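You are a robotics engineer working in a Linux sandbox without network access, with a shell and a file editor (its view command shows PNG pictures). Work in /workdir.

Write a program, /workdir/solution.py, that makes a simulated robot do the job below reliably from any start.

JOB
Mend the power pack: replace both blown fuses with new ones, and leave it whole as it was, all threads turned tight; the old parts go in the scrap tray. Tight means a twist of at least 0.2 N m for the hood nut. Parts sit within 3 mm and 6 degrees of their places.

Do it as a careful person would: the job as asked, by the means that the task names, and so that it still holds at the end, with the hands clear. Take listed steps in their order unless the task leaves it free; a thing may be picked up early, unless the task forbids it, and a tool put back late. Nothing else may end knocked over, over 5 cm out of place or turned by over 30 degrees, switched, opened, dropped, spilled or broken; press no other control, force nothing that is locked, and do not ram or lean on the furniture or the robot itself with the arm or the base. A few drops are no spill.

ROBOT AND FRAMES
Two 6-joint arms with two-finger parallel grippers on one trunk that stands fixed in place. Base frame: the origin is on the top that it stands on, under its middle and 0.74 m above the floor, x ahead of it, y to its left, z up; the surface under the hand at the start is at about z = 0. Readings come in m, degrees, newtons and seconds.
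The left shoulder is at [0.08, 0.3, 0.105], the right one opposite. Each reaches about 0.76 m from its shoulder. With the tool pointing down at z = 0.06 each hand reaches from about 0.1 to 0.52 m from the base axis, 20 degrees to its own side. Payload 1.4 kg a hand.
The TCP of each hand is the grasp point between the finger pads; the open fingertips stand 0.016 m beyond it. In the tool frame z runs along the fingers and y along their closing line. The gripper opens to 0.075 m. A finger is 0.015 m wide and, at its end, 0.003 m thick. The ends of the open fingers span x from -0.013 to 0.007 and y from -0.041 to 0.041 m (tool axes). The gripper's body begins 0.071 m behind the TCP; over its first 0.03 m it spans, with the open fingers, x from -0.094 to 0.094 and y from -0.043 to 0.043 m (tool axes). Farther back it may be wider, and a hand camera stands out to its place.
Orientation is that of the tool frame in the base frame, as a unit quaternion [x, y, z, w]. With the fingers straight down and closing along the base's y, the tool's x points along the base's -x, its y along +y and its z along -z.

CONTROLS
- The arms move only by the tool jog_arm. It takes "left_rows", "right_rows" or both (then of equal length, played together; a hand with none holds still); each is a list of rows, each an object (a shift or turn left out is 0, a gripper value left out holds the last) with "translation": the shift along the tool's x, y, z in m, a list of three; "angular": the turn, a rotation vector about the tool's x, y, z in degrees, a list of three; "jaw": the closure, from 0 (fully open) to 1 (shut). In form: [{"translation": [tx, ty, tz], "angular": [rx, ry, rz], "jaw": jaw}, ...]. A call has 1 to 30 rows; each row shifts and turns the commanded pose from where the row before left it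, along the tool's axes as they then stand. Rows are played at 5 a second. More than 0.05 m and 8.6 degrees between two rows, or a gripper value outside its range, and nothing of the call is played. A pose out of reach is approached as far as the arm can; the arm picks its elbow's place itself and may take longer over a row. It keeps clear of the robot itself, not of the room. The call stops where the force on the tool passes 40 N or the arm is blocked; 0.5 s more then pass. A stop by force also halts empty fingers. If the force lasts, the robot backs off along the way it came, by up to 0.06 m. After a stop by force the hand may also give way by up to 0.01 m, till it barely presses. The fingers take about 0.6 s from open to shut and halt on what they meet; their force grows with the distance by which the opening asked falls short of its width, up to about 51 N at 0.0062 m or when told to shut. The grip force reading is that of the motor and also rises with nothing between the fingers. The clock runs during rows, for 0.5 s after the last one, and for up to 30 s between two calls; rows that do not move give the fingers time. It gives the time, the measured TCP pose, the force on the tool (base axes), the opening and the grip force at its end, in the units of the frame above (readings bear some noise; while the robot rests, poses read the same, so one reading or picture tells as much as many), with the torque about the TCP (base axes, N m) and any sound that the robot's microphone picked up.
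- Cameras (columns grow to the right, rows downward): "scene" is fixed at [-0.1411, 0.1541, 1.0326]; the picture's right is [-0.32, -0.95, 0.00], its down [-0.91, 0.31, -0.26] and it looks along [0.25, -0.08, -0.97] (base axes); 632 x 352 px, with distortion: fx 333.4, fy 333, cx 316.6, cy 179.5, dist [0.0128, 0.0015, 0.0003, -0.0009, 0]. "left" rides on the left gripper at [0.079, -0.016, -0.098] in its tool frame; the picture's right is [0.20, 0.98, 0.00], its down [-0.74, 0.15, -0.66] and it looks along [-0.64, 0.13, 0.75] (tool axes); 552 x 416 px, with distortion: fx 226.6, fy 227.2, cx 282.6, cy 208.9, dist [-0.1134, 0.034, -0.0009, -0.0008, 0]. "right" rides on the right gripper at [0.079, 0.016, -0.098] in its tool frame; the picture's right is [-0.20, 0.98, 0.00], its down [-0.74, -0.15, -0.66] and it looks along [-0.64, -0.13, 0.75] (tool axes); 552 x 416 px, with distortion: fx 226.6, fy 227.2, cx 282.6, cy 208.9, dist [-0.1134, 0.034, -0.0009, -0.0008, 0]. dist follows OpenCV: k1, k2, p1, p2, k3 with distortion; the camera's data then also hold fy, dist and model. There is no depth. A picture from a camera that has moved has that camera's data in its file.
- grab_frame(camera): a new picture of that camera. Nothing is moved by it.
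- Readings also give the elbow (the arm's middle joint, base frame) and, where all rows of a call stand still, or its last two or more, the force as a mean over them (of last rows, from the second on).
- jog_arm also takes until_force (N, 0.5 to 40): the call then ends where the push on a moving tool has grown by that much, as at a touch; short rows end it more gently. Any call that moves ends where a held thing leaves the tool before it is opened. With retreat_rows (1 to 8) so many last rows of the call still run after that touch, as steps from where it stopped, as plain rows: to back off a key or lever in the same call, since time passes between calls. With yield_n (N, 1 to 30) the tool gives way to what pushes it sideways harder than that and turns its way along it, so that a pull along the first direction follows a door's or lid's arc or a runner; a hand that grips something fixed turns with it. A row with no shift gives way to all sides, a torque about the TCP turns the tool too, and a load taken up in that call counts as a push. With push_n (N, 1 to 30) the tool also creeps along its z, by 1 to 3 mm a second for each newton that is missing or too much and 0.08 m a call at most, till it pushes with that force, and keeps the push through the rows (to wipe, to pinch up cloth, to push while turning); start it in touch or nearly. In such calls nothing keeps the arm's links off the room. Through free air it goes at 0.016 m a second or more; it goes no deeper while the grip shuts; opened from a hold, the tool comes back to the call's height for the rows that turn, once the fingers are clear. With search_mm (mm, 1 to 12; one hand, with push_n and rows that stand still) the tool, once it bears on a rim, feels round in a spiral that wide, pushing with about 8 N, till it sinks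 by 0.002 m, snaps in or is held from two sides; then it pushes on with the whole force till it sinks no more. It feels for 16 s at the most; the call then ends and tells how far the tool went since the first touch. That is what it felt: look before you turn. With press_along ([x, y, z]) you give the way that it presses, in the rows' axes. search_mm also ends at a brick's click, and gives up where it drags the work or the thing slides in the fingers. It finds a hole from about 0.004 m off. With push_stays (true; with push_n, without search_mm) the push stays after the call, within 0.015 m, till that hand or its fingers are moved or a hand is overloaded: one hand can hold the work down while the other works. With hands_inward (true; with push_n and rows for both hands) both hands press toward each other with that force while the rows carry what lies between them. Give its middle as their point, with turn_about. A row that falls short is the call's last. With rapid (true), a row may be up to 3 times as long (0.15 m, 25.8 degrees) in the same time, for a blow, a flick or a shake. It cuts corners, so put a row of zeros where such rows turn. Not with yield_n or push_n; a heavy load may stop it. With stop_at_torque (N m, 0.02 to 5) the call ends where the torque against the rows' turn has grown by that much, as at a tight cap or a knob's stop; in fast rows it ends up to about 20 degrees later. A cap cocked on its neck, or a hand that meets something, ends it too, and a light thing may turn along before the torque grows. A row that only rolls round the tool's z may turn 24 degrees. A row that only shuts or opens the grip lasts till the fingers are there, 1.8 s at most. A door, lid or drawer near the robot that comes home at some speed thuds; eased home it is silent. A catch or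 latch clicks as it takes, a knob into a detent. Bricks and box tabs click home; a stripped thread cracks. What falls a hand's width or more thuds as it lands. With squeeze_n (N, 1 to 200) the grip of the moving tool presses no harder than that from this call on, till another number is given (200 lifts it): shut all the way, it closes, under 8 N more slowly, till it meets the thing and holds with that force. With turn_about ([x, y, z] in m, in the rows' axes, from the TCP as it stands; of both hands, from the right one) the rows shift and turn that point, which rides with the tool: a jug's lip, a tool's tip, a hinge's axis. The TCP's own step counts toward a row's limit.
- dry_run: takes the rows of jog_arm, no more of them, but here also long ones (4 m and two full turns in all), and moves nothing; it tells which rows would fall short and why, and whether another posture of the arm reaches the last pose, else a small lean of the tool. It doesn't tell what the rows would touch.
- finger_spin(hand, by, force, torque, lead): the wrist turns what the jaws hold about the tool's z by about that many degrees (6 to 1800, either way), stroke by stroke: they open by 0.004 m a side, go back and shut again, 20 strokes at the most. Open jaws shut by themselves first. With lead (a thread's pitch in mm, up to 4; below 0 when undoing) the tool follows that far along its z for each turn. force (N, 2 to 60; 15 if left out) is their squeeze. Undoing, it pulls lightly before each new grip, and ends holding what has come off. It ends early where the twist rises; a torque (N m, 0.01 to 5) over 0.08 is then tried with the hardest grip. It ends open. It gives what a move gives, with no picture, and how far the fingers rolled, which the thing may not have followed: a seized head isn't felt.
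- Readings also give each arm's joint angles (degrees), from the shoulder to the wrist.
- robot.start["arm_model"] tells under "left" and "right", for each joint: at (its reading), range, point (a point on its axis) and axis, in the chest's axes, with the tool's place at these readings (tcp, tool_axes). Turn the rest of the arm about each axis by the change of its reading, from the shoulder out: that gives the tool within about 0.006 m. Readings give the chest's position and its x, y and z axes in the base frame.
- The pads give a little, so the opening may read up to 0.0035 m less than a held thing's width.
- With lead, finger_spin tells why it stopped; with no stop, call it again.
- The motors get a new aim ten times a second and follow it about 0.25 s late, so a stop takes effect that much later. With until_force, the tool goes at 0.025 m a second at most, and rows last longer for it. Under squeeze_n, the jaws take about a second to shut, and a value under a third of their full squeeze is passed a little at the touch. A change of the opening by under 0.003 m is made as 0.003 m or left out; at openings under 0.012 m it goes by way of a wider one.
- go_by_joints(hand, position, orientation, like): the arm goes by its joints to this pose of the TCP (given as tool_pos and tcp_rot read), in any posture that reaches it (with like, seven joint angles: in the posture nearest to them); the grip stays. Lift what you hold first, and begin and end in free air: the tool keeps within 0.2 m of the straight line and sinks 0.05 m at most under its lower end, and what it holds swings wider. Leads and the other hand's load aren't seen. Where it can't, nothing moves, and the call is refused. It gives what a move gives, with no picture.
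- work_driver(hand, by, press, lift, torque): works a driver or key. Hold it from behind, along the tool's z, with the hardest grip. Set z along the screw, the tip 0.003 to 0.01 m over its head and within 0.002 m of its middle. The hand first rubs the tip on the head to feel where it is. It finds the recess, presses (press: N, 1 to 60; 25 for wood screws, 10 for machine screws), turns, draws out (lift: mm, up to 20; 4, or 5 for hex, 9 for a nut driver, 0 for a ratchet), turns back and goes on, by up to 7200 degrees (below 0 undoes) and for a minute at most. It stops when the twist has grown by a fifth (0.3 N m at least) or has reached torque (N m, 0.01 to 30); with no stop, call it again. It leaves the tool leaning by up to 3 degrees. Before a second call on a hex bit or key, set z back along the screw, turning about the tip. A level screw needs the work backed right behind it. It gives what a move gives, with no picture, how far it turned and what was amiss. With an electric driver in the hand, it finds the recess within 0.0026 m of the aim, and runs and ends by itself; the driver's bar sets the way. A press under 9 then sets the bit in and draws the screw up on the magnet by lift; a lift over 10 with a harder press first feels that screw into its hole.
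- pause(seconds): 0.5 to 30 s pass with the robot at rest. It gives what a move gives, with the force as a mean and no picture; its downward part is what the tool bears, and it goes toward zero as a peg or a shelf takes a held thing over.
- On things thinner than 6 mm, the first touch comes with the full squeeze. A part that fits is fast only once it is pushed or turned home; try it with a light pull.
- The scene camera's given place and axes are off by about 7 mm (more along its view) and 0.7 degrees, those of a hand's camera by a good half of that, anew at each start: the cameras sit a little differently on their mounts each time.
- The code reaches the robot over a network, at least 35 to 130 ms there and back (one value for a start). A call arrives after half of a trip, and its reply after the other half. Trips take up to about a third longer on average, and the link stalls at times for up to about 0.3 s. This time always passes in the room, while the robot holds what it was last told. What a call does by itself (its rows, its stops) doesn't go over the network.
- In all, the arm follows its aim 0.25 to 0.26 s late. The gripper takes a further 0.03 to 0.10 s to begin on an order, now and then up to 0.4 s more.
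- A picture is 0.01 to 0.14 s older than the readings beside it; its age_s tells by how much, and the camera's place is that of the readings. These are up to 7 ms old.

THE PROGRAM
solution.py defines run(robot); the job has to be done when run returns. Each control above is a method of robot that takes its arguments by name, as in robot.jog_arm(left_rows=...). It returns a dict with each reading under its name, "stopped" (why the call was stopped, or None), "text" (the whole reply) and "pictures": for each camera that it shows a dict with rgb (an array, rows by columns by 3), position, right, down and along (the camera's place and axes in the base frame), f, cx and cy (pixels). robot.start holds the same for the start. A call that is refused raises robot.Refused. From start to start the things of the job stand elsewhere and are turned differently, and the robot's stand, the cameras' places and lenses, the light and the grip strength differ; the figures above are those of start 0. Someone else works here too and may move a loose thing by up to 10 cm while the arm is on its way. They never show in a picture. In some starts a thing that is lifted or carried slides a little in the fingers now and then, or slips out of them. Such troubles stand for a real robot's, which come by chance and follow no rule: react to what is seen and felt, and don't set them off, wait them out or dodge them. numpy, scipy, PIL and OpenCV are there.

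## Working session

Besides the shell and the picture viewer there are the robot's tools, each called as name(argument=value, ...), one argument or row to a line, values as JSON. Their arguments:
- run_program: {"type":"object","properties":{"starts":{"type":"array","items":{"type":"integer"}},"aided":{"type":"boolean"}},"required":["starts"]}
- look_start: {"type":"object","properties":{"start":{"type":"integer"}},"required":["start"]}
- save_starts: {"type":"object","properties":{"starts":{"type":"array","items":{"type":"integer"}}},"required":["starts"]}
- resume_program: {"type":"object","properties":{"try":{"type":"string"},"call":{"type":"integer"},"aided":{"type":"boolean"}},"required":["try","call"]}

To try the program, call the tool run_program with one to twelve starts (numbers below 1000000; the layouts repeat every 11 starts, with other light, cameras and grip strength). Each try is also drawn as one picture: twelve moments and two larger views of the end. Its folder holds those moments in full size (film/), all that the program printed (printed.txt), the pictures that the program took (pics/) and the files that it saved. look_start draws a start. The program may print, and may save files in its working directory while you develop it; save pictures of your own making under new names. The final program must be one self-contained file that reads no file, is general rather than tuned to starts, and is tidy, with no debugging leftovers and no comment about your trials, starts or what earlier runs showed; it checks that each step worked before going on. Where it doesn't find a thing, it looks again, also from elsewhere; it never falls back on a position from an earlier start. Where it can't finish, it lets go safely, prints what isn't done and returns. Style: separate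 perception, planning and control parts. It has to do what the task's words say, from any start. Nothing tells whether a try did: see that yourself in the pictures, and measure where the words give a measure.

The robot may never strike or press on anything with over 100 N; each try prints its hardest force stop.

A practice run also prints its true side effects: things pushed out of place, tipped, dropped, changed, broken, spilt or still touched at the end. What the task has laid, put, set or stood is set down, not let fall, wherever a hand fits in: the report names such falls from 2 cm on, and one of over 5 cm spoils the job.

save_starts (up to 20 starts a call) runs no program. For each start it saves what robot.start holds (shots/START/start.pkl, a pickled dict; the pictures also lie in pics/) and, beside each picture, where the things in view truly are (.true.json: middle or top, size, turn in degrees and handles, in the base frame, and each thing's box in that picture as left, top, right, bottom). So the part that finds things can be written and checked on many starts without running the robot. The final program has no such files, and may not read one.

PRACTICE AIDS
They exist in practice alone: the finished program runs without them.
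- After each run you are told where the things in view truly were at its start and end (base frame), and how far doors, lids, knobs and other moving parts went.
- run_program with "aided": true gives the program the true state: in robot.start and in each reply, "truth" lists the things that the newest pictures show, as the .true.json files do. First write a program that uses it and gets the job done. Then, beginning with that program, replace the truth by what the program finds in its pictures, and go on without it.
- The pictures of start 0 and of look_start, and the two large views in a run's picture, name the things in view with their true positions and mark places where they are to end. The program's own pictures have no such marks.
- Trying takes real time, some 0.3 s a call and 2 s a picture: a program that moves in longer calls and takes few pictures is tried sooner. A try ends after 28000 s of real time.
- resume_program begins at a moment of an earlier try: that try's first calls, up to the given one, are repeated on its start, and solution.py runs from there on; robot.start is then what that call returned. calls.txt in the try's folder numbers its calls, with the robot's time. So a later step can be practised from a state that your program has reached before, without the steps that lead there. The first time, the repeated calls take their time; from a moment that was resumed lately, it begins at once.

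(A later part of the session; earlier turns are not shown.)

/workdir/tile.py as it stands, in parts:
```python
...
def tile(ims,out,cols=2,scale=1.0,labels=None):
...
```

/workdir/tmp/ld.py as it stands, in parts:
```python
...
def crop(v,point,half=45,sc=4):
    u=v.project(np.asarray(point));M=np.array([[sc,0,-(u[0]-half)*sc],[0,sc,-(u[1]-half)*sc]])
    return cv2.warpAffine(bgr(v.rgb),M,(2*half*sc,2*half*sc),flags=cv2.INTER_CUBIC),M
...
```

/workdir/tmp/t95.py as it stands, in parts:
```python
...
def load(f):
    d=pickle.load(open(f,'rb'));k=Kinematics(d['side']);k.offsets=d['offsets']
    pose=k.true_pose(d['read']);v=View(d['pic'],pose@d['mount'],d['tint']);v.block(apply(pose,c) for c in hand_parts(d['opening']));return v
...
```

```bash
cd /workdir/src; cat p5_job.py
```

```text
# ======================================================================================
# The job
# ======================================================================================

ATTEMPTS, SEARCHES = 8, 2  # for one step
HOOD_LIFT, HOOD_CARRY = 0.063, 0.085  # to where it is just off the studs, and well clear of them
OBSTRUCTED = 0.0125  # a touch this far above a surface is not the surface
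NUT_SEATS = [frame((*stud[:2], NUT_SEATED)) for stud in STUDS]
FUSE_SEATS = [frame(holder) for holder in HOLDERS]


class Job:
    def __init__(self, robot):
        self.robot = robot
        self.arms = [Arm(robot, side) for side in ("left", "right")]
        self.hood = Thing("hood")
        self.nuts, self.blown, self.new = ([Thing(kind), Thing(kind)] for kind in ("nut", "blown fuse", "new fuse"))
        self.world = World(things=[self.hood, *self.nuts, *self.blown, *self.new])
        self.views = []  # of the first look round
        self.tours = 0

    def steps(self):
        """All that is to be done, as (what, how, with which thing)."""
        def twice(what, how, things):
            return [(what.format(which), how, thing) for which, thing in zip(("first", "second"), things)]

        return [("draw the hands back", self.draw_back),
                ("find the pack", self.find_pack),
                ("find the tray and the new fuses", self.map_table),
                *twice("take the {} nut off", self.remove_nut, self.nuts),
                ("take the hood off", self.open_pack),
                *twice("put the {} blown fuse in the tray", self.scrap_fuse, self.blown),
                *twice("fit the {} new fuse", self.fit_fuse, self.new),
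                ("put the hood back", self.fit_hood),
                *twice("screw the {} nut tight", self.fit_nut, self.nuts)]

    def attempt(self, what, how, *things):
        """Does one step, starting it afresh from wherever things are after a trouble. Returns whether it got done."""
        troubles = []
        while len(troubles) < ATTEMPTS and troubles.count(NotFound) < SEARCHES:
            try:
                if troubles:
                    self.get_clear()
                how(*things)
                return True
            except (Trouble, self.robot.Refused) as trouble:
                print(f"Trying to {what}: {trouble}.")
                troubles.append(type(trouble))
        return False

    # ---- moving ----------------------------------------------------------------------

    def arm_of(self, kinematics):
        return next(arm for arm in self.arms if arm.kinematics is kinematics)

    def arm_near(self, pose):
        return min(self.arms, key=lambda arm: arm.kinematics.radius(pose))

    def withdraw(self, arm):
        home = station(arm.kinematics, *HOME)
        if apart(arm.pose, home) > 0.03 and not arm.go(home, self.world):
            raise Trouble(f"the {arm.side} hand finds no way back")

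    def try_to_go(self, arm, goal, opening=None, then=()):
        """Takes one hand to a goal, with the other one out of its way. Returns whether there was a way."""
        if goal is None:
            return False
        self.withdraw(next(other for other in self.arms if other is not arm))
        return arm.go(goal, self.world, opening, then)

    def hover(self, arm, tool, height, opening=None):
        """Takes a hand to above a pose on the pack."""
        if not self.try_to_go(arm, within_reach(arm.kinematics, shifted(tool, height * Z)), opening):
            raise Trouble(f"the {arm.side} hand finds no way to the pack")

    def get_clear(self):
        """Lets go of what is mounted and lifts the hands out of where they were at work."""
        for arm in self.arms:
            arm.stop_pressing()
            if arm.is_shut and arm.held is None:
                arm.release(arm.opening + 0.012)
            height = HOOD_GRIP_HEIGHT + HOOD_CARRY if arm.held is self.hood else LOOKOUT_HEIGHT
            rise = min(HOOD_CARRY, height - arm.pose[2, 3])
            if rise > 0.01:
                arm.move(within_reach(arm.kinematics, shifted(arm.pose, rise * Z)), step=0.008)

    def draw_back(self):
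        for arm in self.arms:
            arm.leave_start()

    def finish(self):
        for arm in self.arms:
            if arm.held is not None:
                self.park(arm)
            self.withdraw(arm)

    def let_go(self):
        """Lowers what is still held onto whatever is under it."""
        for arm in self.arms:
            if arm.held is not None:
                above_table = arm.held.pose[2, 3] - HEIGHT_AT_REST[arm.held.kind]
                arm.press(shifted(arm.pose, -(above_table + 0.007) * Z), until_force=6)
                arm.stop_pressing()
                arm.release(arm.opening + 0.012)
                arm.back_off(0.05)

    # ---- looking ---------------------------------------------------------------------

    def find_pack(self):
        """Looks round, finds the pack and measures the joints' offsets on it."""
        shots, sightings = [], []
        aside = (0, 12, -12, 22, -22)[self.tours % 5]
        self.tours += 1
        for arm, (bearing, radius, spin) in itertools.product(self.arms, TOUR):
            if self.try_to_go(arm, station(arm.kinematics, bearing + aside / 2, radius, spin - aside), FULL_OPENING):
                shots.append((arm, arm.read, arm.look()))
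        pack = find_pack([view for _, _, view in shots])
        if pack is None:
            raise Trouble("the pack is not in sight")
        self.note_closed_pack(pack)
        self.note_table([view for _, _, view in shots])
        for arm in reversed(self.arms):
            for pose in pack_lookouts(arm.kinematics, pack):
                if self.try_to_go(arm, pose):
                    shots.append((arm, arm.read, arm.look()))
                    hood = find_hood(shots[-1][2], pack, radius=0.05)
                    if hood is not None:
                        sightings.append((arm.kinematics, arm.read, inverse(hood) @ arm.pose))
            if sum(kinematics is arm.kinematics for kinematics, _, _ in sightings) < 2:
                raise Trouble(f"the {arm.side} camera doesn't make out the hood")
        self.note_closed_pack(calibrate_joints(sightings, pack))
        for arm, read, view in shots:
            view.pose = arm.kinematics.true_pose(read) @ arm.mount
        self.views = [view for _, _, view in shots]

    def note_closed_pack(self, pose):
        """Its front is taken to face the robot till it is open. The hood's x points away from the arm that lifts it."""
        world = self.world
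        world.pack = aligned(pose, level((0, 0, 0), -90))
        world.mount(self.hood, inverse(world.pack) @ facing(self.arm_near(pose).kinematics, pose) @ HALF_TURN)
        for nut, seat in zip(self.nuts, NUT_SEATS):
            world.mount(nut, seat)

    def note_table(self, views):
        world = self.world
        world.leaflet = None
        world.table = TableMap([view.behind(world.screens()) for view in views])
        world.leaflet = world.table.find_leaflet()

    def map_table(self):
        world = self.world
        self.note_table(self.views)
        score, rest = max((find_slab(view.behind(world.screens()), woodenness, REST_HALF, REST_BASE, view.eye, 0.2)
                           for view in self.views), key=itemgetter(0))
        world.rest = rest if score > 0.72 else None
        if not world.sees_tray(self.views):
            self.search(world.pack, "tray", world.sees_tray)
        for fuse in self.new:
            fuse.pose = world.pack
            if not world.sees(fuse, self.views):
                self.search_for(fuse)

    def search(self, near, what, sees):
        """Looks over the table with both hands' cameras, beginning near a pose, till a view shows what is sought."""
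        for kinematics, pose in lookouts([arm.kinematics for arm in self.arms], near):
            arm = self.arm_of(kinematics)
            if self.try_to_go(arm, pose) and sees([arm.look()]):
                return
        raise NotFound(f"the {what} is nowhere to be seen")

    def search_for(self, thing):
        thing.place = None
        self.search(thing.pose, thing.kind, lambda views: self.world.sees(thing, views))

    def look_at_pack(self, arm):
        """A view, and the pack's pose as this arm has it in this posture. The hand stays where it is."""
        world, known, start = self.world, self.world.pack, arm.pose
        for by in (0, 0.015 * Z, 0.02 * (Z + X), 0.02 * (Z - X)):
            if np.any(by):
                arm.move(within_reach(arm.kinematics, shifted(start, by)))
            view = arm.look()
            pose = world.sight_pack(view)
            if pose is None:
                pose = world.sight_pack(view, far=True)
            if pose is not None:
                break
        else:
            self.get_clear()
            self.search(known, "pack", lambda views: world.sight_pack(views[0], far=True) is not None)
            raise Trouble(f"the {arm.side} camera didn't make out the pack")
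        if apart(pose, known) > 0.015:
            raise Trouble("the pack has been moved")
        if np.any(by):
            arm.move(start)
        return view, pose

    def slide_of_held(self, arm, view):
        """Measures where the held thing is in the fingers. Returns by how much that has changed."""
        thing = arm.held
        along_pads = np.abs(arm.hold[0, :3].round())
        if thing.kind == "hood":
            pose = find_hood(view, thing.pose, radius=0.015, turns=4)
            shows = pose is not None
        elif thing.kind == "new fuse" and along_pads[0]:
            pose, shows = fit_rims(view, thing.pose)
        else:
            pose, share = best_fit(view, thing.kind, thing.pose, (*0.003 * along_pads, 0, 0, 0), along_pads)
            shows = share > 0.33
        if not shows:
            return np.inf
        slide = distance_between(pose, thing.pose)
        arm.carry(thing, inverse(arm.pose) @ pose, arm.is_square)
        return slide

    # ---- picking up and setting down -------------------------------------------------

    def approach(self, thing, arms):
        """Takes a hand to just short of a loose thing, for the best grasp that can be reached: if possible with one
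        of these arms, and unlike those that have failed."""
        def cost_of(plan):
            cost, kinematics, grasp = plan
            return cost + 100 * (self.arm_of(kinematics) not in arms) + 8 * thing.tried.count((kinematics, grasp.yaw))

        plans = plan_grasps(self.world, thing, [arm.kinematics for arm in self.arms])
        for _ in range(min(len(plans), 40)):
            plans.sort(key=cost_of)
            _, kinematics, grasp = plans.pop(0)
            thing.tried.append((kinematics, grasp.yaw))
            arm, tool = self.arm_of(kinematics), grasp.tool(thing)
            if self.try_to_go(arm, backed_off(kinematics, tool, 0.05), grasp.opening, then=[tool]):
                return arm, grasp
        thing.place = None
        raise Trouble(f"no hand gets at the {thing.kind}")

    def close_in(self, arm, grasp, thing, tolerance):
        """Comes down on a thing in stages, looking at each. Returns whether it is still where the grasp was planned."""
        planned, kind = thing.pose, thing.kind
        for distance in (0.025, 0.01, None):
            view = arm.look()
            if not self.world.sees(thing, [view], 0.13) and not self.world.hides(view, thing):
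                thing.place = None
                return False
            moved = distance_between(planned, thing.pose) > tolerance or angle_between(planned, thing.pose) > 15
            if moved or thing.kind != kind:
                return False
            if distance is not None:
                arm.reach(grasp.tool(thing) @ frame(-distance * Z))
        return True

    def touch_down(self, arm, grasp, thing):
        """Feels for the surface under a thing, and moves the thing along its line of sight to the height felt."""
        sight = apply(arm.pose, arm.mount[:3, 3]) - thing.pose[:3, 3]
        for again in (False, True, True):
            if again:
                arm.reach(shifted(grasp.tool(thing), (0.01 + grasp.standoff) * Z))
            rise = arm.touch(shifted(grasp.tool(thing), grasp.standoff * Z))
            thing.pose = shifted(thing.pose, sight * rise / sight[2])
            if abs(rise) < 0.003:
                break
        arm.settle(shifted(grasp.tool(thing), grasp.standoff * Z))

    def pick_up(self, thing, arms):
        """Picks up a loose thing, with one of these arms if they can. Returns the arm."""
        for failures in range(ATTEMPTS):
            if thing.place is None:
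                self.search_for(thing)
            if thing.place == "pack":
                raise Trouble(f"the {thing.kind} sits on the pack")
            arm, grasp = self.approach(thing, arms)
            if self.close_in(arm, grasp, thing, 0.006 + 0.003 * failures):
                break
            arm.back_off(0.04)
        else:
            raise Trouble(f"the {thing.kind} isn't where it was seen")
        if thing.kind == "hood":
            arm.move(grasp.tool(thing))
        else:
            self.touch_down(arm, grasp, thing)
            if grasp.roll:  # so that the hand sinks as its lower finger slides in
                arm.press(shifted(arm.pose, -(grasp.standoff + 0.002) * Z))
        self.take_hold(arm, grasp, thing)
        thing.tried.clear()
        arm.back_off(0.04)
        return arm

    def take_hold(self, arm, grasp, thing):
        arm.grip(NutWork.SQUEEZE if thing.kind in NUTS else 200)
        check_width(arm, grasp.width, thing.kind)
        arm.carry(thing, grasp.hold(thing, arm.pose), grasp.is_square(thing.kind))
        self.slide_of_held(arm, arm.look())
        if thing.kind == "new fuse":
            arm.is_square &= ClipWork.suits(arm.hold)

    def set_down(self, arm, places, surface, still_there=lambda: True):
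        """Sets the held thing down at the best of these places, unless a last look from above speaks against it."""
        thing, world = arm.held, self.world
        opening = arm.opening + 0.012
        for tool in plan_set_downs(world, arm.kinematics, thing, arm.hold, opening, places)[:30]:
            if self.try_to_go(arm, backed_off(arm.kinematics, tool, 0.05), then=[tool]):
                break
        else:
            raise Trouble(f"there is no place for the {thing.kind}")
        if not still_there():
            return
        arm.move(shifted(tool, 0.012 * Z))
        if arm.touch(tool) > OBSTRUCTED:
            raise Trouble(f"something is in the way of the {thing.kind}")
        arm.press(shifted(arm.pose, 0.002 * Z))  # so that the fingers don't drag the surface along as they open
        arm.release(opening, surface)
        thing.pose = levelled(thing.pose, world.surfaces(thing.kind)[surface][0][2, 3])
        thing.spots.append(thing.pose)
        arm.back_off(0.05)
        if not world.sees(thing, [arm.look()], 0.13):
            self.search_for(thing)

    def park(self, arm, taker=None):
        """Sets the held thing down on the table, within reach of the arm that is to take it from there."""
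        world, lifter = self.world, self.arm_near(self.world.pack).kinematics
        for_hood = table_places(world, self.hood, lifter, lifter)[:1] if self.hood.place == "pack" else []
        keep_free = [part for _, pose in for_hood for part in boxes_of(Thing("hood", pose))]
        self.set_down(arm, table_places(world, arm.held, arm.kinematics, (taker or arm).kinematics, keep_free), "table")

    def turn_nut(self, arm):
        """Sets the held nut down with the hand leant the other way, a quarter turn nearer to upright."""
        nut = arm.held
        nut.kind = NUTS[NUTS.index(nut.kind) - 1]
        leant = Grasp(2 * NUT_RADIUS, 0, 0, TURNING_LEANS[1]).tool(Thing(nut.kind))
        arm.carry(nut, frame(arm.hold[:3, 3], leant[:3, :3].T), square=False)
        self.park(arm)

    def fetch(self, thing, arms, square=True):
        """Gets a loose thing into one of these hands, by way of the table if need be. Returns the arm."""
        for _ in range(ATTEMPTS):
            arm = next((arm for arm in self.arms if arm.held is thing), None) or self.pick_up(thing, arms)
            if arm.is_square and thing.kind in NUTS[1:]:
                self.turn_nut(arm)
            elif arm in arms and (arm.is_square or not square):
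                return arm
            else:
                self.park(arm, arm if arm in arms else arms[0])
        raise Trouble(f"there is no good grasp of the {thing.kind}")

    def put_aside(self, thing, arm):
        for _ in range(ATTEMPTS):
            if thing.place == "table":
                return
            self.park(self.fetch(thing, [arm], square=False))
        raise Trouble(f"the {thing.kind} doesn't stay on the table")

    # ---- taking the pack apart -------------------------------------------------------

    def remove_nut(self, nut):
        arm = self.arm_near(self.world.pack @ nut.seat)
        if nut.place == "pack":
            self.get_round_nut(arm, nut).undo()
            arm.back_off(0.02)
        self.put_aside(nut, arm)

    def get_round_nut(self, arm, nut):
        """Brings the open fingers down on both sides of a nut on its stud."""
        yaw = yaw_over_stud(arm.kinematics, self.world.pack, nut.pose)
        self.hover(arm, NutWork(arm, nut, nut.pose[:3, 3]).tool(yaw), 0.025, NutWork.OPENING)
        view, pack = self.look_at_pack(arm)
        pose, share = fit_shape(view, "nut", pack @ inverse(self.world.pack) @ nut.pose, ON_THE_LEVEL)
        if share < 0.4:
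            nut.place = None
            raise Trouble("the nut isn't on its stud")
        nut.pose = levelled(pose, nut.pose[2, 3])
        work = NutWork(arm, nut, nut.pose[:3, 3])
        arm.move(work.tool(yaw, 0.002), step=0.008)
        return work

    def remove_hood(self):
        """Ends with a look at the open pack from where the hood is held over it, and returns that."""
        hood, world = self.hood, self.world
        arm = self.arm_near(world.pack)
        if hood.place == "pack":
            self.hover(arm, HOOD_GRASP.tool(hood), 0.03, HOOD_GRASP.opening)
            hood.pose = self.look_at_pack(arm)[1] @ hood.seat
            arm.reach(HOOD_GRASP.tool(hood), tolerance=0.001)
            self.take_hold(arm, HOOD_GRASP, hood)
            arm.move(shifted(arm.pose, HOOD_LIFT * Z), step=0.007)
            arm.move(within_reach(arm.kinematics, shifted(arm.pose, (HOOD_CARRY - HOOD_LIFT) * Z)))
            self.slide_of_held(arm, arm.look())
        self.put_aside(hood, arm)
        self.hover(arm, HOOD_GRASP.tool(Thing("hood", world.pack @ hood.seat)), 0.045, FULL_OPENING)
        return self.look_at_pack(arm)

    def open_pack(self):
        """The clips tell which side is the pack's front."""
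        view, pack = self.remove_hood()
        if clips_seen(view, pack @ HALF_TURN) > clips_seen(view, pack):
            self.world.turn_pack_round()
        for fuse, seat in zip(self.blown, FUSE_SEATS):
            self.world.mount(fuse, seat)

    def scrap_fuse(self, fuse):
        world = self.world
        arm = self.arm_near(world.tray)
        if fuse.place == "pack":
            self.pull_fuse(arm, fuse)
        for _ in range(ATTEMPTS):
            if fuse.place == "tray":
                return
            self.fetch(fuse, [arm], square=False)
            self.set_down(arm, tray_places(world, fuse), "tray", lambda: self.tray_unmoved(arm))
        raise Trouble("the blown fuse doesn't get into the tray")

    def pull_fuse(self, arm, fuse):
        self.hover(arm, ClipWork(arm, fuse.pose).tool(), 0.03, ClipWork.OPENING)
        arm.reach(ClipWork(arm, self.look_at_pack(arm)[1] @ fuse.seat).tool(up=0.013))
        ClipWork(arm, self.look_at_pack(arm)[1] @ fuse.seat).pull(fuse)

    def tray_unmoved(self, arm):
        known = self.world.tray
        if not self.world.sees_tray([arm.look()]):
            self.search(known, "tray", self.world.sees_tray)
            return False
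        return apart(known, self.world.tray) < 0.008 and angle_between(known, self.world.tray) < 10

    # ---- putting it together again ---------------------------------------------------

    def fit_fuse(self, fuse):
        world = self.world
        if fuse.place != "pack":
            arm = self.fetch(fuse, self.arms)
            seats = world.free_seats(FUSE_SEATS, fuse)
            fuse.seat = min(seats, key=lambda seat: arm.kinematics.radius(world.pack @ seat))
            self.insert_fuse(arm, fuse)
        else:
            arm = self.arm_near(fuse.pose)
            self.hover(arm, ClipWork(arm, fuse.pose).tool(), 0.03, ClipWork.OPENING)
        view, pack = self.look_at_pack(arm)
        if not shows_new_fuse(view, pack @ fuse.seat):
            fuse.place = None
            raise Trouble("the new fuse isn't in its holder")

    def insert_fuse(self, arm, fuse):
        self.hover(arm, ClipWork(arm, self.world.pack @ fuse.seat).ready(), 0.02)
        for _ in range(2):
            view, pack = self.look_at_pack(arm)
            if 0.002 < self.slide_of_held(arm, view) < np.inf:
                arm.is_square = False
                raise Trouble("the fuse has slid in the fingers")
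            work = ClipWork(arm, pack @ fuse.seat)
            arm.reach(work.ready())
        arm.is_square = False  # a push that fails twists it in the fingers
        work.push_in()
        arm.release(work.OPENING)
        self.world.mount(fuse, fuse.seat)
        arm.back_off(0.025)

    def fit_hood(self):
        hood = self.hood
        arm = self.arm_near(self.world.pack)
        seat = self.remove_hood()[1] @ hood.seat
        seat = levelled(seat, seat[2, 3])
        self.fetch(hood, [arm])
        self.hover(arm, seat @ inverse(arm.hold), HOOD_CARRY)
        for aside in feeling_round((0.002, 6)):
            for height in (0.017,) if aside.any() else (HOOD_LIFT, 0.017):
                if self.slide_of_held(arm, arm.look()) == np.inf:
                    raise Trouble("the hood can't be made out in the fingers")
                tool = shifted(seat, aside) @ inverse(arm.hold)
                arm.reach(shifted(tool, height * Z))
            arm.press(shifted(tool, -0.004 * Z))
            if arm.pose[2, 3] < tool[2, 3] + 0.003:
                break
        else:
            raise Trouble("the hood doesn't go over the studs")
        arm.stop_pressing()
        arm.release(HOOD_GRASP.opening)
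        self.world.mount(hood, hood.seat)
        arm.back_off(0.04)
        seen = self.look_at_pack(arm)[1]
        if seen[2, 3] - seat[2, 3] > 0.003 or tilt_of(seen) > 3:
            raise Trouble("the hood doesn't sit flat")

    def fit_nut(self, nut):
        arm = self.arm_near(self.world.pack @ nut.seat)
        if nut.place == "pack":
            work = self.get_round_nut(arm, nut)
            work.regrip(work.high, work.SQUEEZE)
        else:
            work = self.set_on_stud(arm, nut)
        if not work.do_up():
            work.undo()
            raise Trouble("the nut jammed short of its seat")
        arm.back_off(0.025)

    def set_on_stud(self, arm, nut):
        world = self.world
        self.fetch(nut, [arm])
        seat = min(world.free_seats(NUT_SEATS, nut), key=lambda seat: apart(seat, nut.seat))
        on_stud = levelled(world.pack @ seat, NUT_FREE)
        tool = level(on_stud[:3, 3], yaw_over_stud(arm.kinematics, world.pack, on_stud) + 180) @ inverse(arm.hold)
        self.hover(arm, tool, 0.03)
        view, pack = self.look_at_pack(arm)
        if self.slide_of_held(arm, view) > 0.0012:
            arm.is_square = False
            raise Trouble("the nut has slid in the fingers")
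        stud = levelled(seat, STUD_TOP)
        tip, share = fit_shape(view, "stud", pack @ stud, (0.0015, 0.0015, 0, 0, 0, 0), reaches=(3, 2, 1.5))
        stud = inverse(pack) @ tip if share > 0.4 else stud
        arm.move(shifted(tool, 0.012 * Z), step=0.008)
        tip = self.look_at_pack(arm)[1] @ stud
        work = NutWork(arm, nut, tip[:3, 3] + (NUT_FREE - STUD_TOP) * Z)
        work.start_thread()
        return work


def run(robot):
    job = Job(robot)
    steps = job.steps()
    while steps and job.attempt(*steps[0]):
        steps.pop(0)
    if not job.attempt("get the hands clear", job.finish):
        job.attempt("let go", job.let_go)
    print("Not done: " + "; ".join(step[0] for step in steps) if steps else "The power pack is mended.")
```

```bash
cd /workdir; cat src/x_drop.py src/x_job.py src/rs.sh; ls runs/053_start74 | head -40; cat tmp/t29.py tmp/ld.py tmp/lg.py tmp/tr.py
```

```text
exec(open('/workdir/src/x_job.py').read())
_play2 = Arm.play
RNG = [None]
DROP = {"nut": 0.5, "new fuse": 0.3, "blown fuse": 0.25}
DROPS = [0]


def play(self, aims, opening=None, **options):
    import sys
    if RNG[0] is None:
        RNG[0] = np.random.default_rng(int(np.asarray(self.robot.start["pictures"]["scene"]["rgb"]).sum()))
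    thing = self.held
    if thing is not None and sys._getframe(1).f_code.co_name == "go" and DROPS[0] < 4 and not getattr(thing, "dropped", 0):
        if RNG[0].random() < DROP.get(thing.kind, 0):
            DROPS[0] += 1
            thing.dropped = 1
            k = int(RNG[0].integers(0, len(aims)))
            if k:
                _play2(self, aims[:k], opening, **options)
            where = P(thing.pose)
            thing.place = self.held = None
            _play2(self, aims[k:k + 2], self.opening + 0.008)
            self.robot.pause(seconds=2)
            STEP_START[0] = CALLS[0]
            raise Trouble(f"LET FALL {thing.kind} at {where}")
    return _play2(self, aims, opening, **options)


Arm.play = play
ATTEMPTS = 5
_print = print


def print(*a):
    log("   PRINT", *a)
    _print(f"#{CALLS[0]}", *a)


RESUME = None
LAST = 99
_fs, _bf = fit_shape, best_fit


def best_fit(view, kind, guess, *a, **k):
    import sys
    out = _bf(view, kind, guess, *a, **k)
    if not sys._getframe(1).f_code.co_name.startswith(("<", "find_fuses", "find_nuts", "fit_on_edge", "best_fit")):
        log("   best_fit", kind, "moved", ((inverse(guess) @ out[0])[:3, 3] * 1e3).round(1), "%.2f" % out[1])
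    return out


def fit_shape(view, kind, guess, *a, **k):
    import sys
    out = _fs(view, kind, guess, *a, **k)
    if not sys._getframe(1).f_code.co_name.startswith(("<", "find_fuses", "find_nuts", "fit_on_edge", "best_fit")):
        log("   fit_shape", kind, "moved", ((inverse(guess) @ out[0])[:3, 3] * 1e3).round(1), "%.2f" % out[1])
    return out


_fr = fit_rims


def fit_rims(view, guess):
    import sys
    out = _fr(view, guess)
    if not sys._getframe(1).f_code.co_name.startswith(("<", "find_fuses", "find_nuts", "fit_on_edge", "best_fit")):
        log("   best_fit new fuse", "moved", ((inverse(guess) @ out[0])[:3, 3] * 1e3).round(1), "%d" % out[1])
    return out


traced(Job, "slide_of_held", lambda o: "%.1f" % (o * 1e3))
traced(NutWork, "do_up")
traced(ClipWork, "push_in")
_sees = World.sees


def sees(self, thing, views, radius=None):
    ok = _sees(self, thing, views, radius)
    log("   sees", thing.kind, ok, thing.place, P(thing.pose))
    return ok


World.sees = sees
traced(World, "sees_tray")
traced(Job, "approach", lambda o: (o[0].side, o[1]))
_detour = WayFinder.detour


def detour(self):
    t = time.process_time()
    way = _detour(self)
    log("   detour room %.0f" % (self.step * 1e3 - 10), way and len(way), "%.1fs" % (time.process_time() - t))
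    return way


WayFinder.detour = detour
_press = Arm.press


def press(self, goal, *a, **k):
    import sys
    out = _press(self, goal, *a, **k)
    f = sys._getframe(1)
    if f.f_code.co_name in ("lay_on", "push_in"):
        w = f.f_locals["self"]
        log("   clip along %.1f lateral %.1f rise %.1f" % (*(inverse(w.seat) @ self.held.pose)[:2, 3] * 1e3, w.rise() * 1e3))
    return out


Arm.press = press
traced(Arm, "touch", lambda o: "%.1f" % (o * 1e3))


def show_truth():
    if TRUTH[0]:
        log("   TRUTH", *["%s%s%s/%s" % (o["name"].replace("power pack ", "").replace(" ", ""), [round(x * 1e3) for x in o["centre"]], o["yaw"], o["tilt"])
                          for o in TRUTH[0] if "centre" in o and "leaflet" not in o["name"]])


def run(robot):
    robot = Proxy(robot)
    first = 0
    if RESUME:
        job, first, CALLS[0] = load_state(RESUME, robot)
    else:
        job = Job(robot)
    try:
        for i, (what, how, *things) in enumerate(job.steps()):
            if i < first:
                continue
            if i > LAST:
                return
            views, job.views = job.views, job.views if i < 3 else []
            dump_state((job, i, CALLS[0]), f"step{i}_{CALLS[0]}.p")
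            job.views = views
            STEP_START[0] = CALLS[0]
            log("=====", i, what, "call", CALLS[0])
            ok = job.attempt(what, how, *things)
            log("   time", robot.last.get("t"))
            show_truth()
            if not ok:
                print("FAILED", i, what)
                return
        job.attempt("finish", job.finish)
        print("done", CALLS[0])
    except Exception:
        print("step", i, traceback.format_exc()[-300:])
#!/bin/bash
# usage: rs.sh RUN STEP   (no args: no resume)
cd /workdir/src
if [ -z "$1" ]; then sed -i 's|^RESUME = .*|RESUME = None|' x_job.py; else f=$(ls /workdir/runs/$1*/step$2_*.p | tail -1); echo $f; sed -i "s|^RESUME = .*|RESUME = '$f'|" x_job.py; fi
python3 build.py x_job.py
009_l_find_pack.pkl
012_l_find_pack.pkl
015_l_find_pack.pkl
018_l_find_pack.pkl
021_l_find_pack.pkl
026_r_find_pack.pkl
029_r_find_pack.pkl
032_r_find_pack.pkl
035_r_find_pack.pkl
038_r_find_pack.pkl
041_r_find_pack.pkl
044_r_find_pack.pkl
047_r_find_pack.pkl
052_l_find_pack.pkl
055_l_find_pack.pkl
058_l_find_pack.pkl
061_l_look_at_pack.pkl
127_l_set_down.pkl
132_r_look_at_pack.pkl
193_r_set_down.pkl
196_r_look_at_pack.pkl
200_r_take_hold.pkl
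203_r_remove_hood.pkl
214_r_set_down.pkl
217_r_look_at_pack.pkl
222_l_look_at_pack.pkl
225_l_look_at_pack.pkl
242_r_search.pkl
245_r_search.pkl
248_r_search.pkl
251_r_search.pkl
254_r_search.pkl
274_l_search.pkl
277_l_close_in.pkl
283_r_search.pkl
286_r_search.pkl
289_r_search.pkl
292_r_search.pkl
295_r_search.pkl
313_r_search.pkl
from ld import *
import main
class Refused(Exception): pass
class In(pickle.Unpickler):
    def persistent_load(self,key): return None if key=='robot' else getattr(main,key)
def state(f): return In(open(glob.glob('/workdir/runs/'+f)[0],'rb')).load()[0]
if __name__=='__main__':
    job=state('039_start7/step6*');w=job.world;ims=[]
    for n in sorted(glob.glob('/workdir/runs/039_start7/*tray_unmoved.pkl'))[:2]:
        v=load(n).behind(w.screens());plan=Plan.around(np.array([0.19,0.155,0.011]),0.12,0.001);rgb,seen=plan.lay_out(v)
        ims+=[bgr(rgb*(0.4+0.6*seen[...,None])),np.dstack([(redness(rgb)*255).astype(np.uint8)]*3)]
    print(P(w.tray));tile(ims,'a.png',4,1)
import sys,time,json,glob,pickle,os; sys.path.insert(0,'/workdir/src'); sys.path.insert(0,'/workdir')
from main import *
from tile import tile
np.set_printoptions(precision=4,suppress=True,linewidth=170)
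def P(pose):
    if pose is None: return "None"
    return "(%.1f %.1f %.1f | yaw %.1f tilt %.1f)" % (*(pose[:3, 3] * 1e3), yaw_of(pose), min(tilt_of(pose), 180 - tilt_of(pose)))
def load(f,offsets=None):
    d=pickle.load(open(f,'rb'));k=Kinematics(d['side']);k.offsets=d['offsets'] if offsets is None else offsets[d['side']]
    pose=k.true_pose(d['read']);v=View(d['pic'],pose@d['mount'],d['tint'] if 'tint' in d else camera_tint(d['pic'],d['opening'],d['mount']));v.block(apply(pose,c) for c in hand_parts(d['opening']))
    v.d=d;v.tool=pose;v.name=os.path.basename(f)[:-4];v.truth=d['truth'];return v
def survey_views(run,cal=True):
    pack,off=pickle.load(open(run+'/calib.p','rb'))
    return pack,[load(f,off if cal else {'left':np.zeros(6),'right':np.zeros(6)}) for f in sorted(glob.glob(run+'/*_run.pkl'))]
def bgr(rgb): return np.clip(rgb,0,255).astype(np.uint8)[:,:,::-1].copy()
def truth(v,name):
    return [level(t['centre'],t['yaw']) for t in v.truth if t['name']==name and 'centre' in t]
TP=level((0.135,-0.06,0),-90)
def truth_in(v,name,pack): return [pack@inverse(TP)@t for t in truth(v,name)]
def crop(v,point,half=45,sc=4):
    u=v.project(np.asarray(point));M=np.array([[sc,0,-(u[0]-half)*sc],[0,sc,-(u[1]-half)*sc]])
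    return cv2.warpAffine(bgr(v.rgb),M,(2*half*sc,2*half*sc),flags=cv2.INTER_CUBIC),M
def dots(im,M,px,col=(0,0,255)):
    for p in np.reshape(px,(-1,2)):
        q=M[:,:2]@p+M[:,2];cv2.circle(im,(int(round(q[0])),int(round(q[1]))),1,col,-1)
def true_world(vs,pack):
    w=World(pack=pack);w.things.append(Thing('hood',pack));fs={}
    for v in vs:
        for t in truth_in(v,'scrap tray',pack): w.tray=shifted(t,-t[2,3]*Z)
        for t in truth_in(v,'fuse rest',pack): w.rest=shifted(t,-t[2,3]*Z)
        for t in truth_in(v,'power pack leaflet',pack): w.leaflet=shifted(t,-t[2,3]*Z)@frame((0,-0.096,0))
        for t in truth_in(v,'new fuse',pack): fs[tuple(t[:3,3].round(3))]=t
    w.fuses=list(fs.values());return w
def rel(a,b):
    if a is None: return 'None'
    d=inverse(b)@a;return '(%5.1f %5.1f %5.1f %5.1f)'%(*(d[:3,3]*1e3),(yaw_of(d)+90)%180-90)
# usage: lg.py RUN_start from to [exclude-regex]
import sys,re,glob
f=glob.glob('/workdir/runs/'+sys.argv[1].replace(':','_start')+'/log.txt')[0];a,b=int(sys.argv[2]),int(sys.argv[3]);n=0
ex=sys.argv[4] if len(sys.argv)>4 else r'settle<|dry:|look \d|TRUTH|slide_of'
for l in open(f):
    m=re.match(r'#(\d+)|   look (\d+)',l)
    if m: n=int(m.group(1) or m.group(2))
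    if a<=n<=b and not re.search(ex,l):
        l=re.sub(r'stopped in row.*?: (.{22}).*',r'STOP \1',l.rstrip());l=re.sub(r' \d+\.\d\ds$','',l)
        l=l.replace('press<move<','mv<').replace('go<try_to_go<','go<').replace('press<','').replace('<insert_fuse','').replace(' | yaw',' y').replace(' tilt ',' t').replace('   ',' ')
        print(l[:150])
# usage: tr.py RUN:start from to name  -> truth of named things whenever it changes
import pickle,sys,glob,os
run=sys.argv[1].replace(':','_start');a,b=int(sys.argv[2]),int(sys.argv[3]);last=None
for f in sorted(glob.glob(f'/workdir/runs/{run}/*.pkl'),key=lambda f:int(os.path.basename(f).split('_')[0])):
    n=int(os.path.basename(f).split('_')[0])
    if a<=n<=b:
        t=[([round(x*1e3) for x in o['centre']],o['yaw'],o['tilt']) for o in pickle.load(open(f,'rb'))['truth'] if 'centre' in o and sys.argv[4] in o['name']]
        if t and t!=last: print(os.path.basename(f)[:-4],*t);last=t
```

```bash
cd /workdir; python3 tmp/lg.py 053:74 215 262 | cut -c1-220; python3 tmp/tr.py 053:74 200 300 fuse | cut -c1-250
```

```text
#216 r play<go<try_to_go 15 (133.0 -60.9 157.6 y89 t16.5) lag 1.3 -0.1 -0.8 / 0.0 Fz -1.0 Tz 0.05 w75.0 g0
 find_board -> (134.8 -57.0 -0.6 y -91.4 t0.3)
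 time None
===== 6 put the first blown fuse in the tray call 217
#219 r play<go<withdraw 14 (254.6 -352.0 162.2 y-14 t0.8) lag -1.4 0.2 -2.3 / -0.5 Fz 0.4 Tz 0.02 w75.0 g0
#221 l play<go<try_to_go 21 (107.7 -24.4 105.8 y-92 t0.3) lag -0.2 -2.0 -3.7 / 0.2 Fz -1.1 Tz 0.06 w23.3 g0
 find_board -> (133.9 -58.1 0.9 y -91.3 t0.1)
#223 l play<press 3 (107.5 -28.3 87.7 y-92 t0.3) lag -1.0 0.8 -1.8 / 0.3 Fz 0.0 Tz 0.0 w23.3 g0
 find_board -> (132.4 -58.3 1.2 y -91.4 t0.1)
#226 l play<press 3 (106.2 -28.3 73.6 y-91 t0.2) lag -1.2 0.7 -0.3 / -0.1 Fz -0.3 Tz 0.0 w23.3 g0
#229 l play<grip<pull 1 (104.5 -27.8 73.8 y-91 t0.0) lag -0.7 -0.2 0.6 / -0.1 Fz 1.0 Tz 0.01 w8.8 g56
#230 l play<press 6 (105.6 -28.2 98.0 y-91 t0.4) lag -0.6 0.6 3.3 / -0.1 Fz -0.1 Tz 0.0 w8.8 g56  pop
#232 l play<go<try_to_go 2 (105.9 -28.6 126.7 y-91 t2.3) lag -0.3 0.4 1.1 / -0.0 Fz -1.5 Tz -0.04 w8.8 g56
#233 l play<go<try_to_go 2 (125.8 -7.3 144.5 y-91 t3.3) lag -1.3 0.9 0.9 / -0.1 Fz 1.7 Tz 0.05 w16.7 g0
 PRINT Trying to put the first blown fuse in the tray: LET FALL blown fuse at (105.9 -29.9 115.6 y 88.8 t2.3).
#235 l play<stop_pressing<get_clear 1 (126.4 -7.4 144.5 y-91 t3.3) lag -0.7 0.1 0.0 / -0.0 Fz -1.0 Tz 0.0 w16.7 g0
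#236 l play<press 2 (126.5 -7.0 161.2 y-91 t3.4) lag -0.1 -0.4 -1.2 / -0.0 Fz 0.5 Tz 0.0 w16.7 g0
#237 r play<stop_pressing<get_clear 1 (255.2 -352.1 162.2 y-15 t0.5) lag -0.6 0.1 0.0 / 0.3 Fz -0.6 Tz -0.02 w75.0 g0
#239 l play<go<withdraw 18 (253.5 350.6 160.8 y15 t0.3) lag -0.3 1.2 -0.8 / 0.2 Fz 0.8 Tz -0.03 w16.7 g0
#241 r play<go<try_to_go 17 (92.4 -12.4 160.4 y84 t0.1) lag -2.2 0.8 -0.5 / 0.3 Fz 1.3 Tz -0.03 w75.0 g0
 sees blown fuse False None (105.9 -29.9 115.6 y 88.8 t2.3)
#244 r play<go<try_to_go 5 (130.3 -123.1 160.0 y68 t0.4) lag 0.9 -0.7 0.0 / 0.1 Fz 1.7 Tz -0.02 w75.0 g0
 sees blown fuse False None (105.9 -29.9 115.6 y 88.8 t2.3)
#247 r play<go<try_to_go 4 (205.1 -50.8 161.7 y60 t0.1) lag -0.2 2.0 -1.8 / -0.0 Fz 1.0 Tz 0.03 w75.0 g0
 sees blown fuse False None (105.9 -29.9 115.6 y 88.8 t2.3)
#250 r play<go<try_to_go 12 (27.4 -112.6 162.3 y100 t0.4) lag -0.4 -0.3 -2.4 / 0.3 Fz 0.6 Tz 0.02 w75.0 g0
 sees blown fuse False None (105.9 -29.9 115.6 y 88.8 t2.3)
#253 r play<go<try_to_go 16 (91.3 -9.9 162.4 y9 t0.4) lag -0.9 -1.7 -2.5 / 0.1 Fz 1.2 Tz -0.02 w75.0 g0
 sees blown fuse False None (105.9 -29.9 115.6 y 88.8 t2.3)
 detour room 20 21 0.1s
 detour room 20 15 0.2s
 detour room 20 16 0.1s
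 detour room 20 44 0.3s
 detour room 20 15 0.2s
 detour room 10 20 0.1s
 detour room 10 22 0.5s
 detour room 10 18 0.3s
 detour room 10 16 0.2s
 detour room 10 16 0.2s
 detour room 4 27 0.1s
 detour room 4 29 0.4s
 detour room 4 19 0.3s
 detour room 4 23 0.2s
 detour room 4 29 0.3s
200_r_take_hold ([249, -67, 5], 140.0, 0) ([-37, 131, 5], -71.0, 0) ([65, 145, 11], -90.0, 0)
217_r_look_at_pack ([249, -67, 5], 140.0, 0) ([-37, 131, 5], -71.0, 0) ([107, -31, 61], -90.0, 0) ([107, -89, 61], -90.0, 0) ([65, 145, 11], -90.0, 0)
242_r_search ([249, -67, 5], 140.0, 0) ([-37, 131, 5], -71.0, 0) ([107, -32, 68], -90.0, 7) ([107, -89, 61], -90.0, 0) ([65, 145, 11], -90.0, 0)
```

```bash
cd /workdir; python3 tmp/lg.py 053:75 150 420 'settle<|dry:|look \d|TRUTH|slide_of|detour|play<' | cut -c1-220 | head -70; python3 tmp/tr.py 053:75 200 600 blown | cut -c1-250; cat > tmp/t120.py <<'E'
from t29 import *
ims=[]
for run,fs in (('053_start74',['242_r_search','253','254_r_search','274_l_search']),):
    for f in fs:
        g=glob.glob(f'/workdir/runs/{run}/{f}*.pkl')
        if not g: continue
        v=load(g[0]);im,M=crop(v,(0.107,-0.032,0.068),45,4);ims.append(im)
tile(ims,'a.png',3,1)
E
cd tmp; python3 t120.py; cat tile.py ../tile.py 2>/dev/null | head -20
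```

```text
 approach -> ('left', Grasp(width=0.026, gap=0.008, yaw=200, lean=-30, roll=0.0, offset=0.0))
 sees overturned nut True table (321.8 186.5 7.0 y 179.8 t0.0)
 sees overturned nut True table (321.9 186.1 7.0 y 179.8 t0.0)
 sees overturned nut True table (322.0 185.5 7.0 y 179.8 t0.0)
 approach -> ('left', Grasp(width=0.026, gap=0.008, yaw=180, lean=-30, roll=0.0, offset=0.0))
 sees overturned nut True table (322.7 187.7 7.0 y 179.8 t0.0)
 sees overturned nut True table (322.5 187.0 7.0 y 179.8 t0.0)
 sees overturned nut True table (322.8 187.4 7.0 y 179.8 t0.0)
 touch -> -1.5
 best_fit overturned nut moved [0.6 0.  0. ] 0.99
 touch -> -3.1
 sees nut on edge False table (326.5 239.1 13.0 y -29.5 t0.0)
 sees nut on edge True table (317.1 236.6 13.0 y 130.6 t0.0)
 approach -> ('left', Grasp(width=0.026, gap=0.008, yaw=180, lean=0, roll=0.0, offset=0.0))
 sees nut True table (320.9 238.0 7.0 y 130.6 t0.0)
 approach -> ('left', Grasp(width=0.026, gap=0.008, yaw=220, lean=0, roll=0.0, offset=0.0))
 sees nut on edge True table (318.4 237.8 13.0 y -35.7 t0.0)
 approach -> ('left', Grasp(width=0.026, gap=0.008, yaw=0, lean=0, roll=0.0, offset=0.0))
 sees overturned nut True table (323.1 236.8 7.0 y -35.7 t0.0)
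 approach -> ('left', Grasp(width=0.026, gap=0.008, yaw=20, lean=-30, roll=0.0, offset=0.0))
 sees nut on edge True table (319.0 239.0 13.0 y -31.9 t0.0)
 approach -> ('left', Grasp(width=0.014, gap=0.008, yaw=90, lean=0, roll=0.0, offset=0.0))
 sees nut on edge False table (319.0 239.0 13.0 y -31.9 t0.0)
 PRINT Trying to take the first nut off: the nut on edge isn't where it was seen.
 sees nut on edge True table (319.6 240.2 13.0 y -171.7 t0.0)
 approach -> ('left', Grasp(width=0.014, gap=0.008, yaw=270, lean=0, roll=0.0, offset=0.0))
 sees nut on edge False table (319.6 240.2 13.0 y -171.7 t0.0)
 sees nut on edge True table (317.6 237.2 13.0 y 130.0 t0.0)
 approach -> ('left', Grasp(width=0.026, gap=0.008, yaw=180, lean=0, roll=0.0, offset=0.0))
 sees nut on edge True table (322.0 238.4 13.0 y 164.8 t0.0)
 approach -> ('left', Grasp(width=0.014, gap=0.008, yaw=270, lean=0, roll=0.0, offset=0.0))
 sees nut on edge False table (322.0 238.4 13.0 y 164.8 t0.0)
 sees nut on edge True table (317.8 240.3 13.0 y -47.1 t0.0)
 approach -> ('left', Grasp(width=0.026, gap=0.008, yaw=0, lean=0, roll=0.0, offset=0.0))
 sees nut True table (321.0 238.1 7.0 y -47.1 t0.0)
 approach -> ('left', Grasp(width=0.026, gap=0.008, yaw=40, lean=0, roll=0.0, offset=0.0))
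 sees nut True table (320.5 236.5 7.0 y -47.1 t0.0)
 sees nut True table (320.8 234.7 7.0 y -47.1 t0.0)
 sees nut True table (321.3 234.8 7.0 y -47.1 t0.0)
 touch -> -2.5
 best_fit nut moved [-2.4  0. 0. ] 0.26
 PRINT Trying to take the first nut off: LET FALL nut at (323.2 236.6 41.7 y 172.9 t0.4).
 sees nut True table (294.0 254.1 7.0 y 172.9 t0.0)
 approach -> ('left', Grasp(width=0.026, gap=0.008, yaw=180, lean=0, roll=0.0, offset=0.0))
 sees nut True table (294.3 251.0 7.0 y 172.9 t0.0)
 sees nut True table (294.1 250.5 7.0 y 172.9 t0.0)
 sees nut True table (293.5 250.2 7.0 y 172.9 t0.0)
 touch -> -2.4
 best_fit nut moved [-0.5  0. 0. ] 0.61
 touch -> -3.3
 sees nut True table (339.2 181.0 7.0 y -179.9 t0.0)
 time None
===== 4 take the second nut off call 305
 find_hood -> (135.6 -60.7 -0.1 y -89.1 t0.3)
 fit_shape nut moved [ 0.3 -0.5  0. ] 0.72
 touch -> 1.0
 sees nut True table (238.0 -220.6 7.0 y -149.9 t0.0)
 time None
===== 5 take the hood off call 378
 find_hood -> (136.3 -59.3 0.4 y -89.6 t0.1)
 find_hood -> (135.9 -59.7 0.4 y 90.3 t0.0)
 find_hood -> (136.9 -65.6 81.4 y 90.3 t0.8)
 touch -> 0.4
 find_hood -> (215.9 -426.1 -45.8 y -90.0 t1.6)
 sees hood True table (215.9 -426.1 -46.0 y -90.0 t0.0)
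 find_board -> (136.8 -59.0 -0.2 y -89.5 t0.2)
 time None
===== 6 put the first blown fuse in the tray call 404
 find_board -> (134.7 -59.9 0.3 y -89.8 t0.2)
 find_board -> (135.3 -59.7 0.7 y -90.0 t0.3)
404_r_look_at_pack ([107, -31, 61], -90.0, 0) ([106, -89, 61], -90.0, 0)
429_r_search ([107, -32, 67], -91.0, 4) ([106, -89, 61], -90.0, 0)
import sys,cv2,numpy as np
def tile(ims,out,cols=2,scale=1.0,labels=None):
    ims=[cv2.imread(i) if isinstance(i,str) else i for i in ims]
    ims=[cv2.resize(i,None,fx=scale,fy=scale,interpolation=cv2.INTER_CUBIC if scale>1 else cv2.INTER_AREA) for i in ims]
    H=max(i.shape[0] for i in ims);W=max(i.shape[1] for i in ims)
    rows=(len(ims)+cols-1)//cols
    o=np.zeros((rows*H,cols*W,3),np.uint8)
    for k,i in enumerate(ims):
        if labels: cv2.putText(i,labels[k],(4,16),0,0.5,(0,0,255),1,cv2.LINE_AA)
        o[k//cols*H:k//cols*H+i.shape[0],k%cols*W:k%cols*W+i.shape[1]]=i
    cv2.imwrite(out,o)
if __name__=='__main__':
    out,cols,scale=sys.argv[1],int(sys.argv[2]),float(sys.argv[3])
    tile(sys.argv[4:],out,cols,scale,[s.split('/')[-1][:-4] for s in sys.argv[4:]])
```

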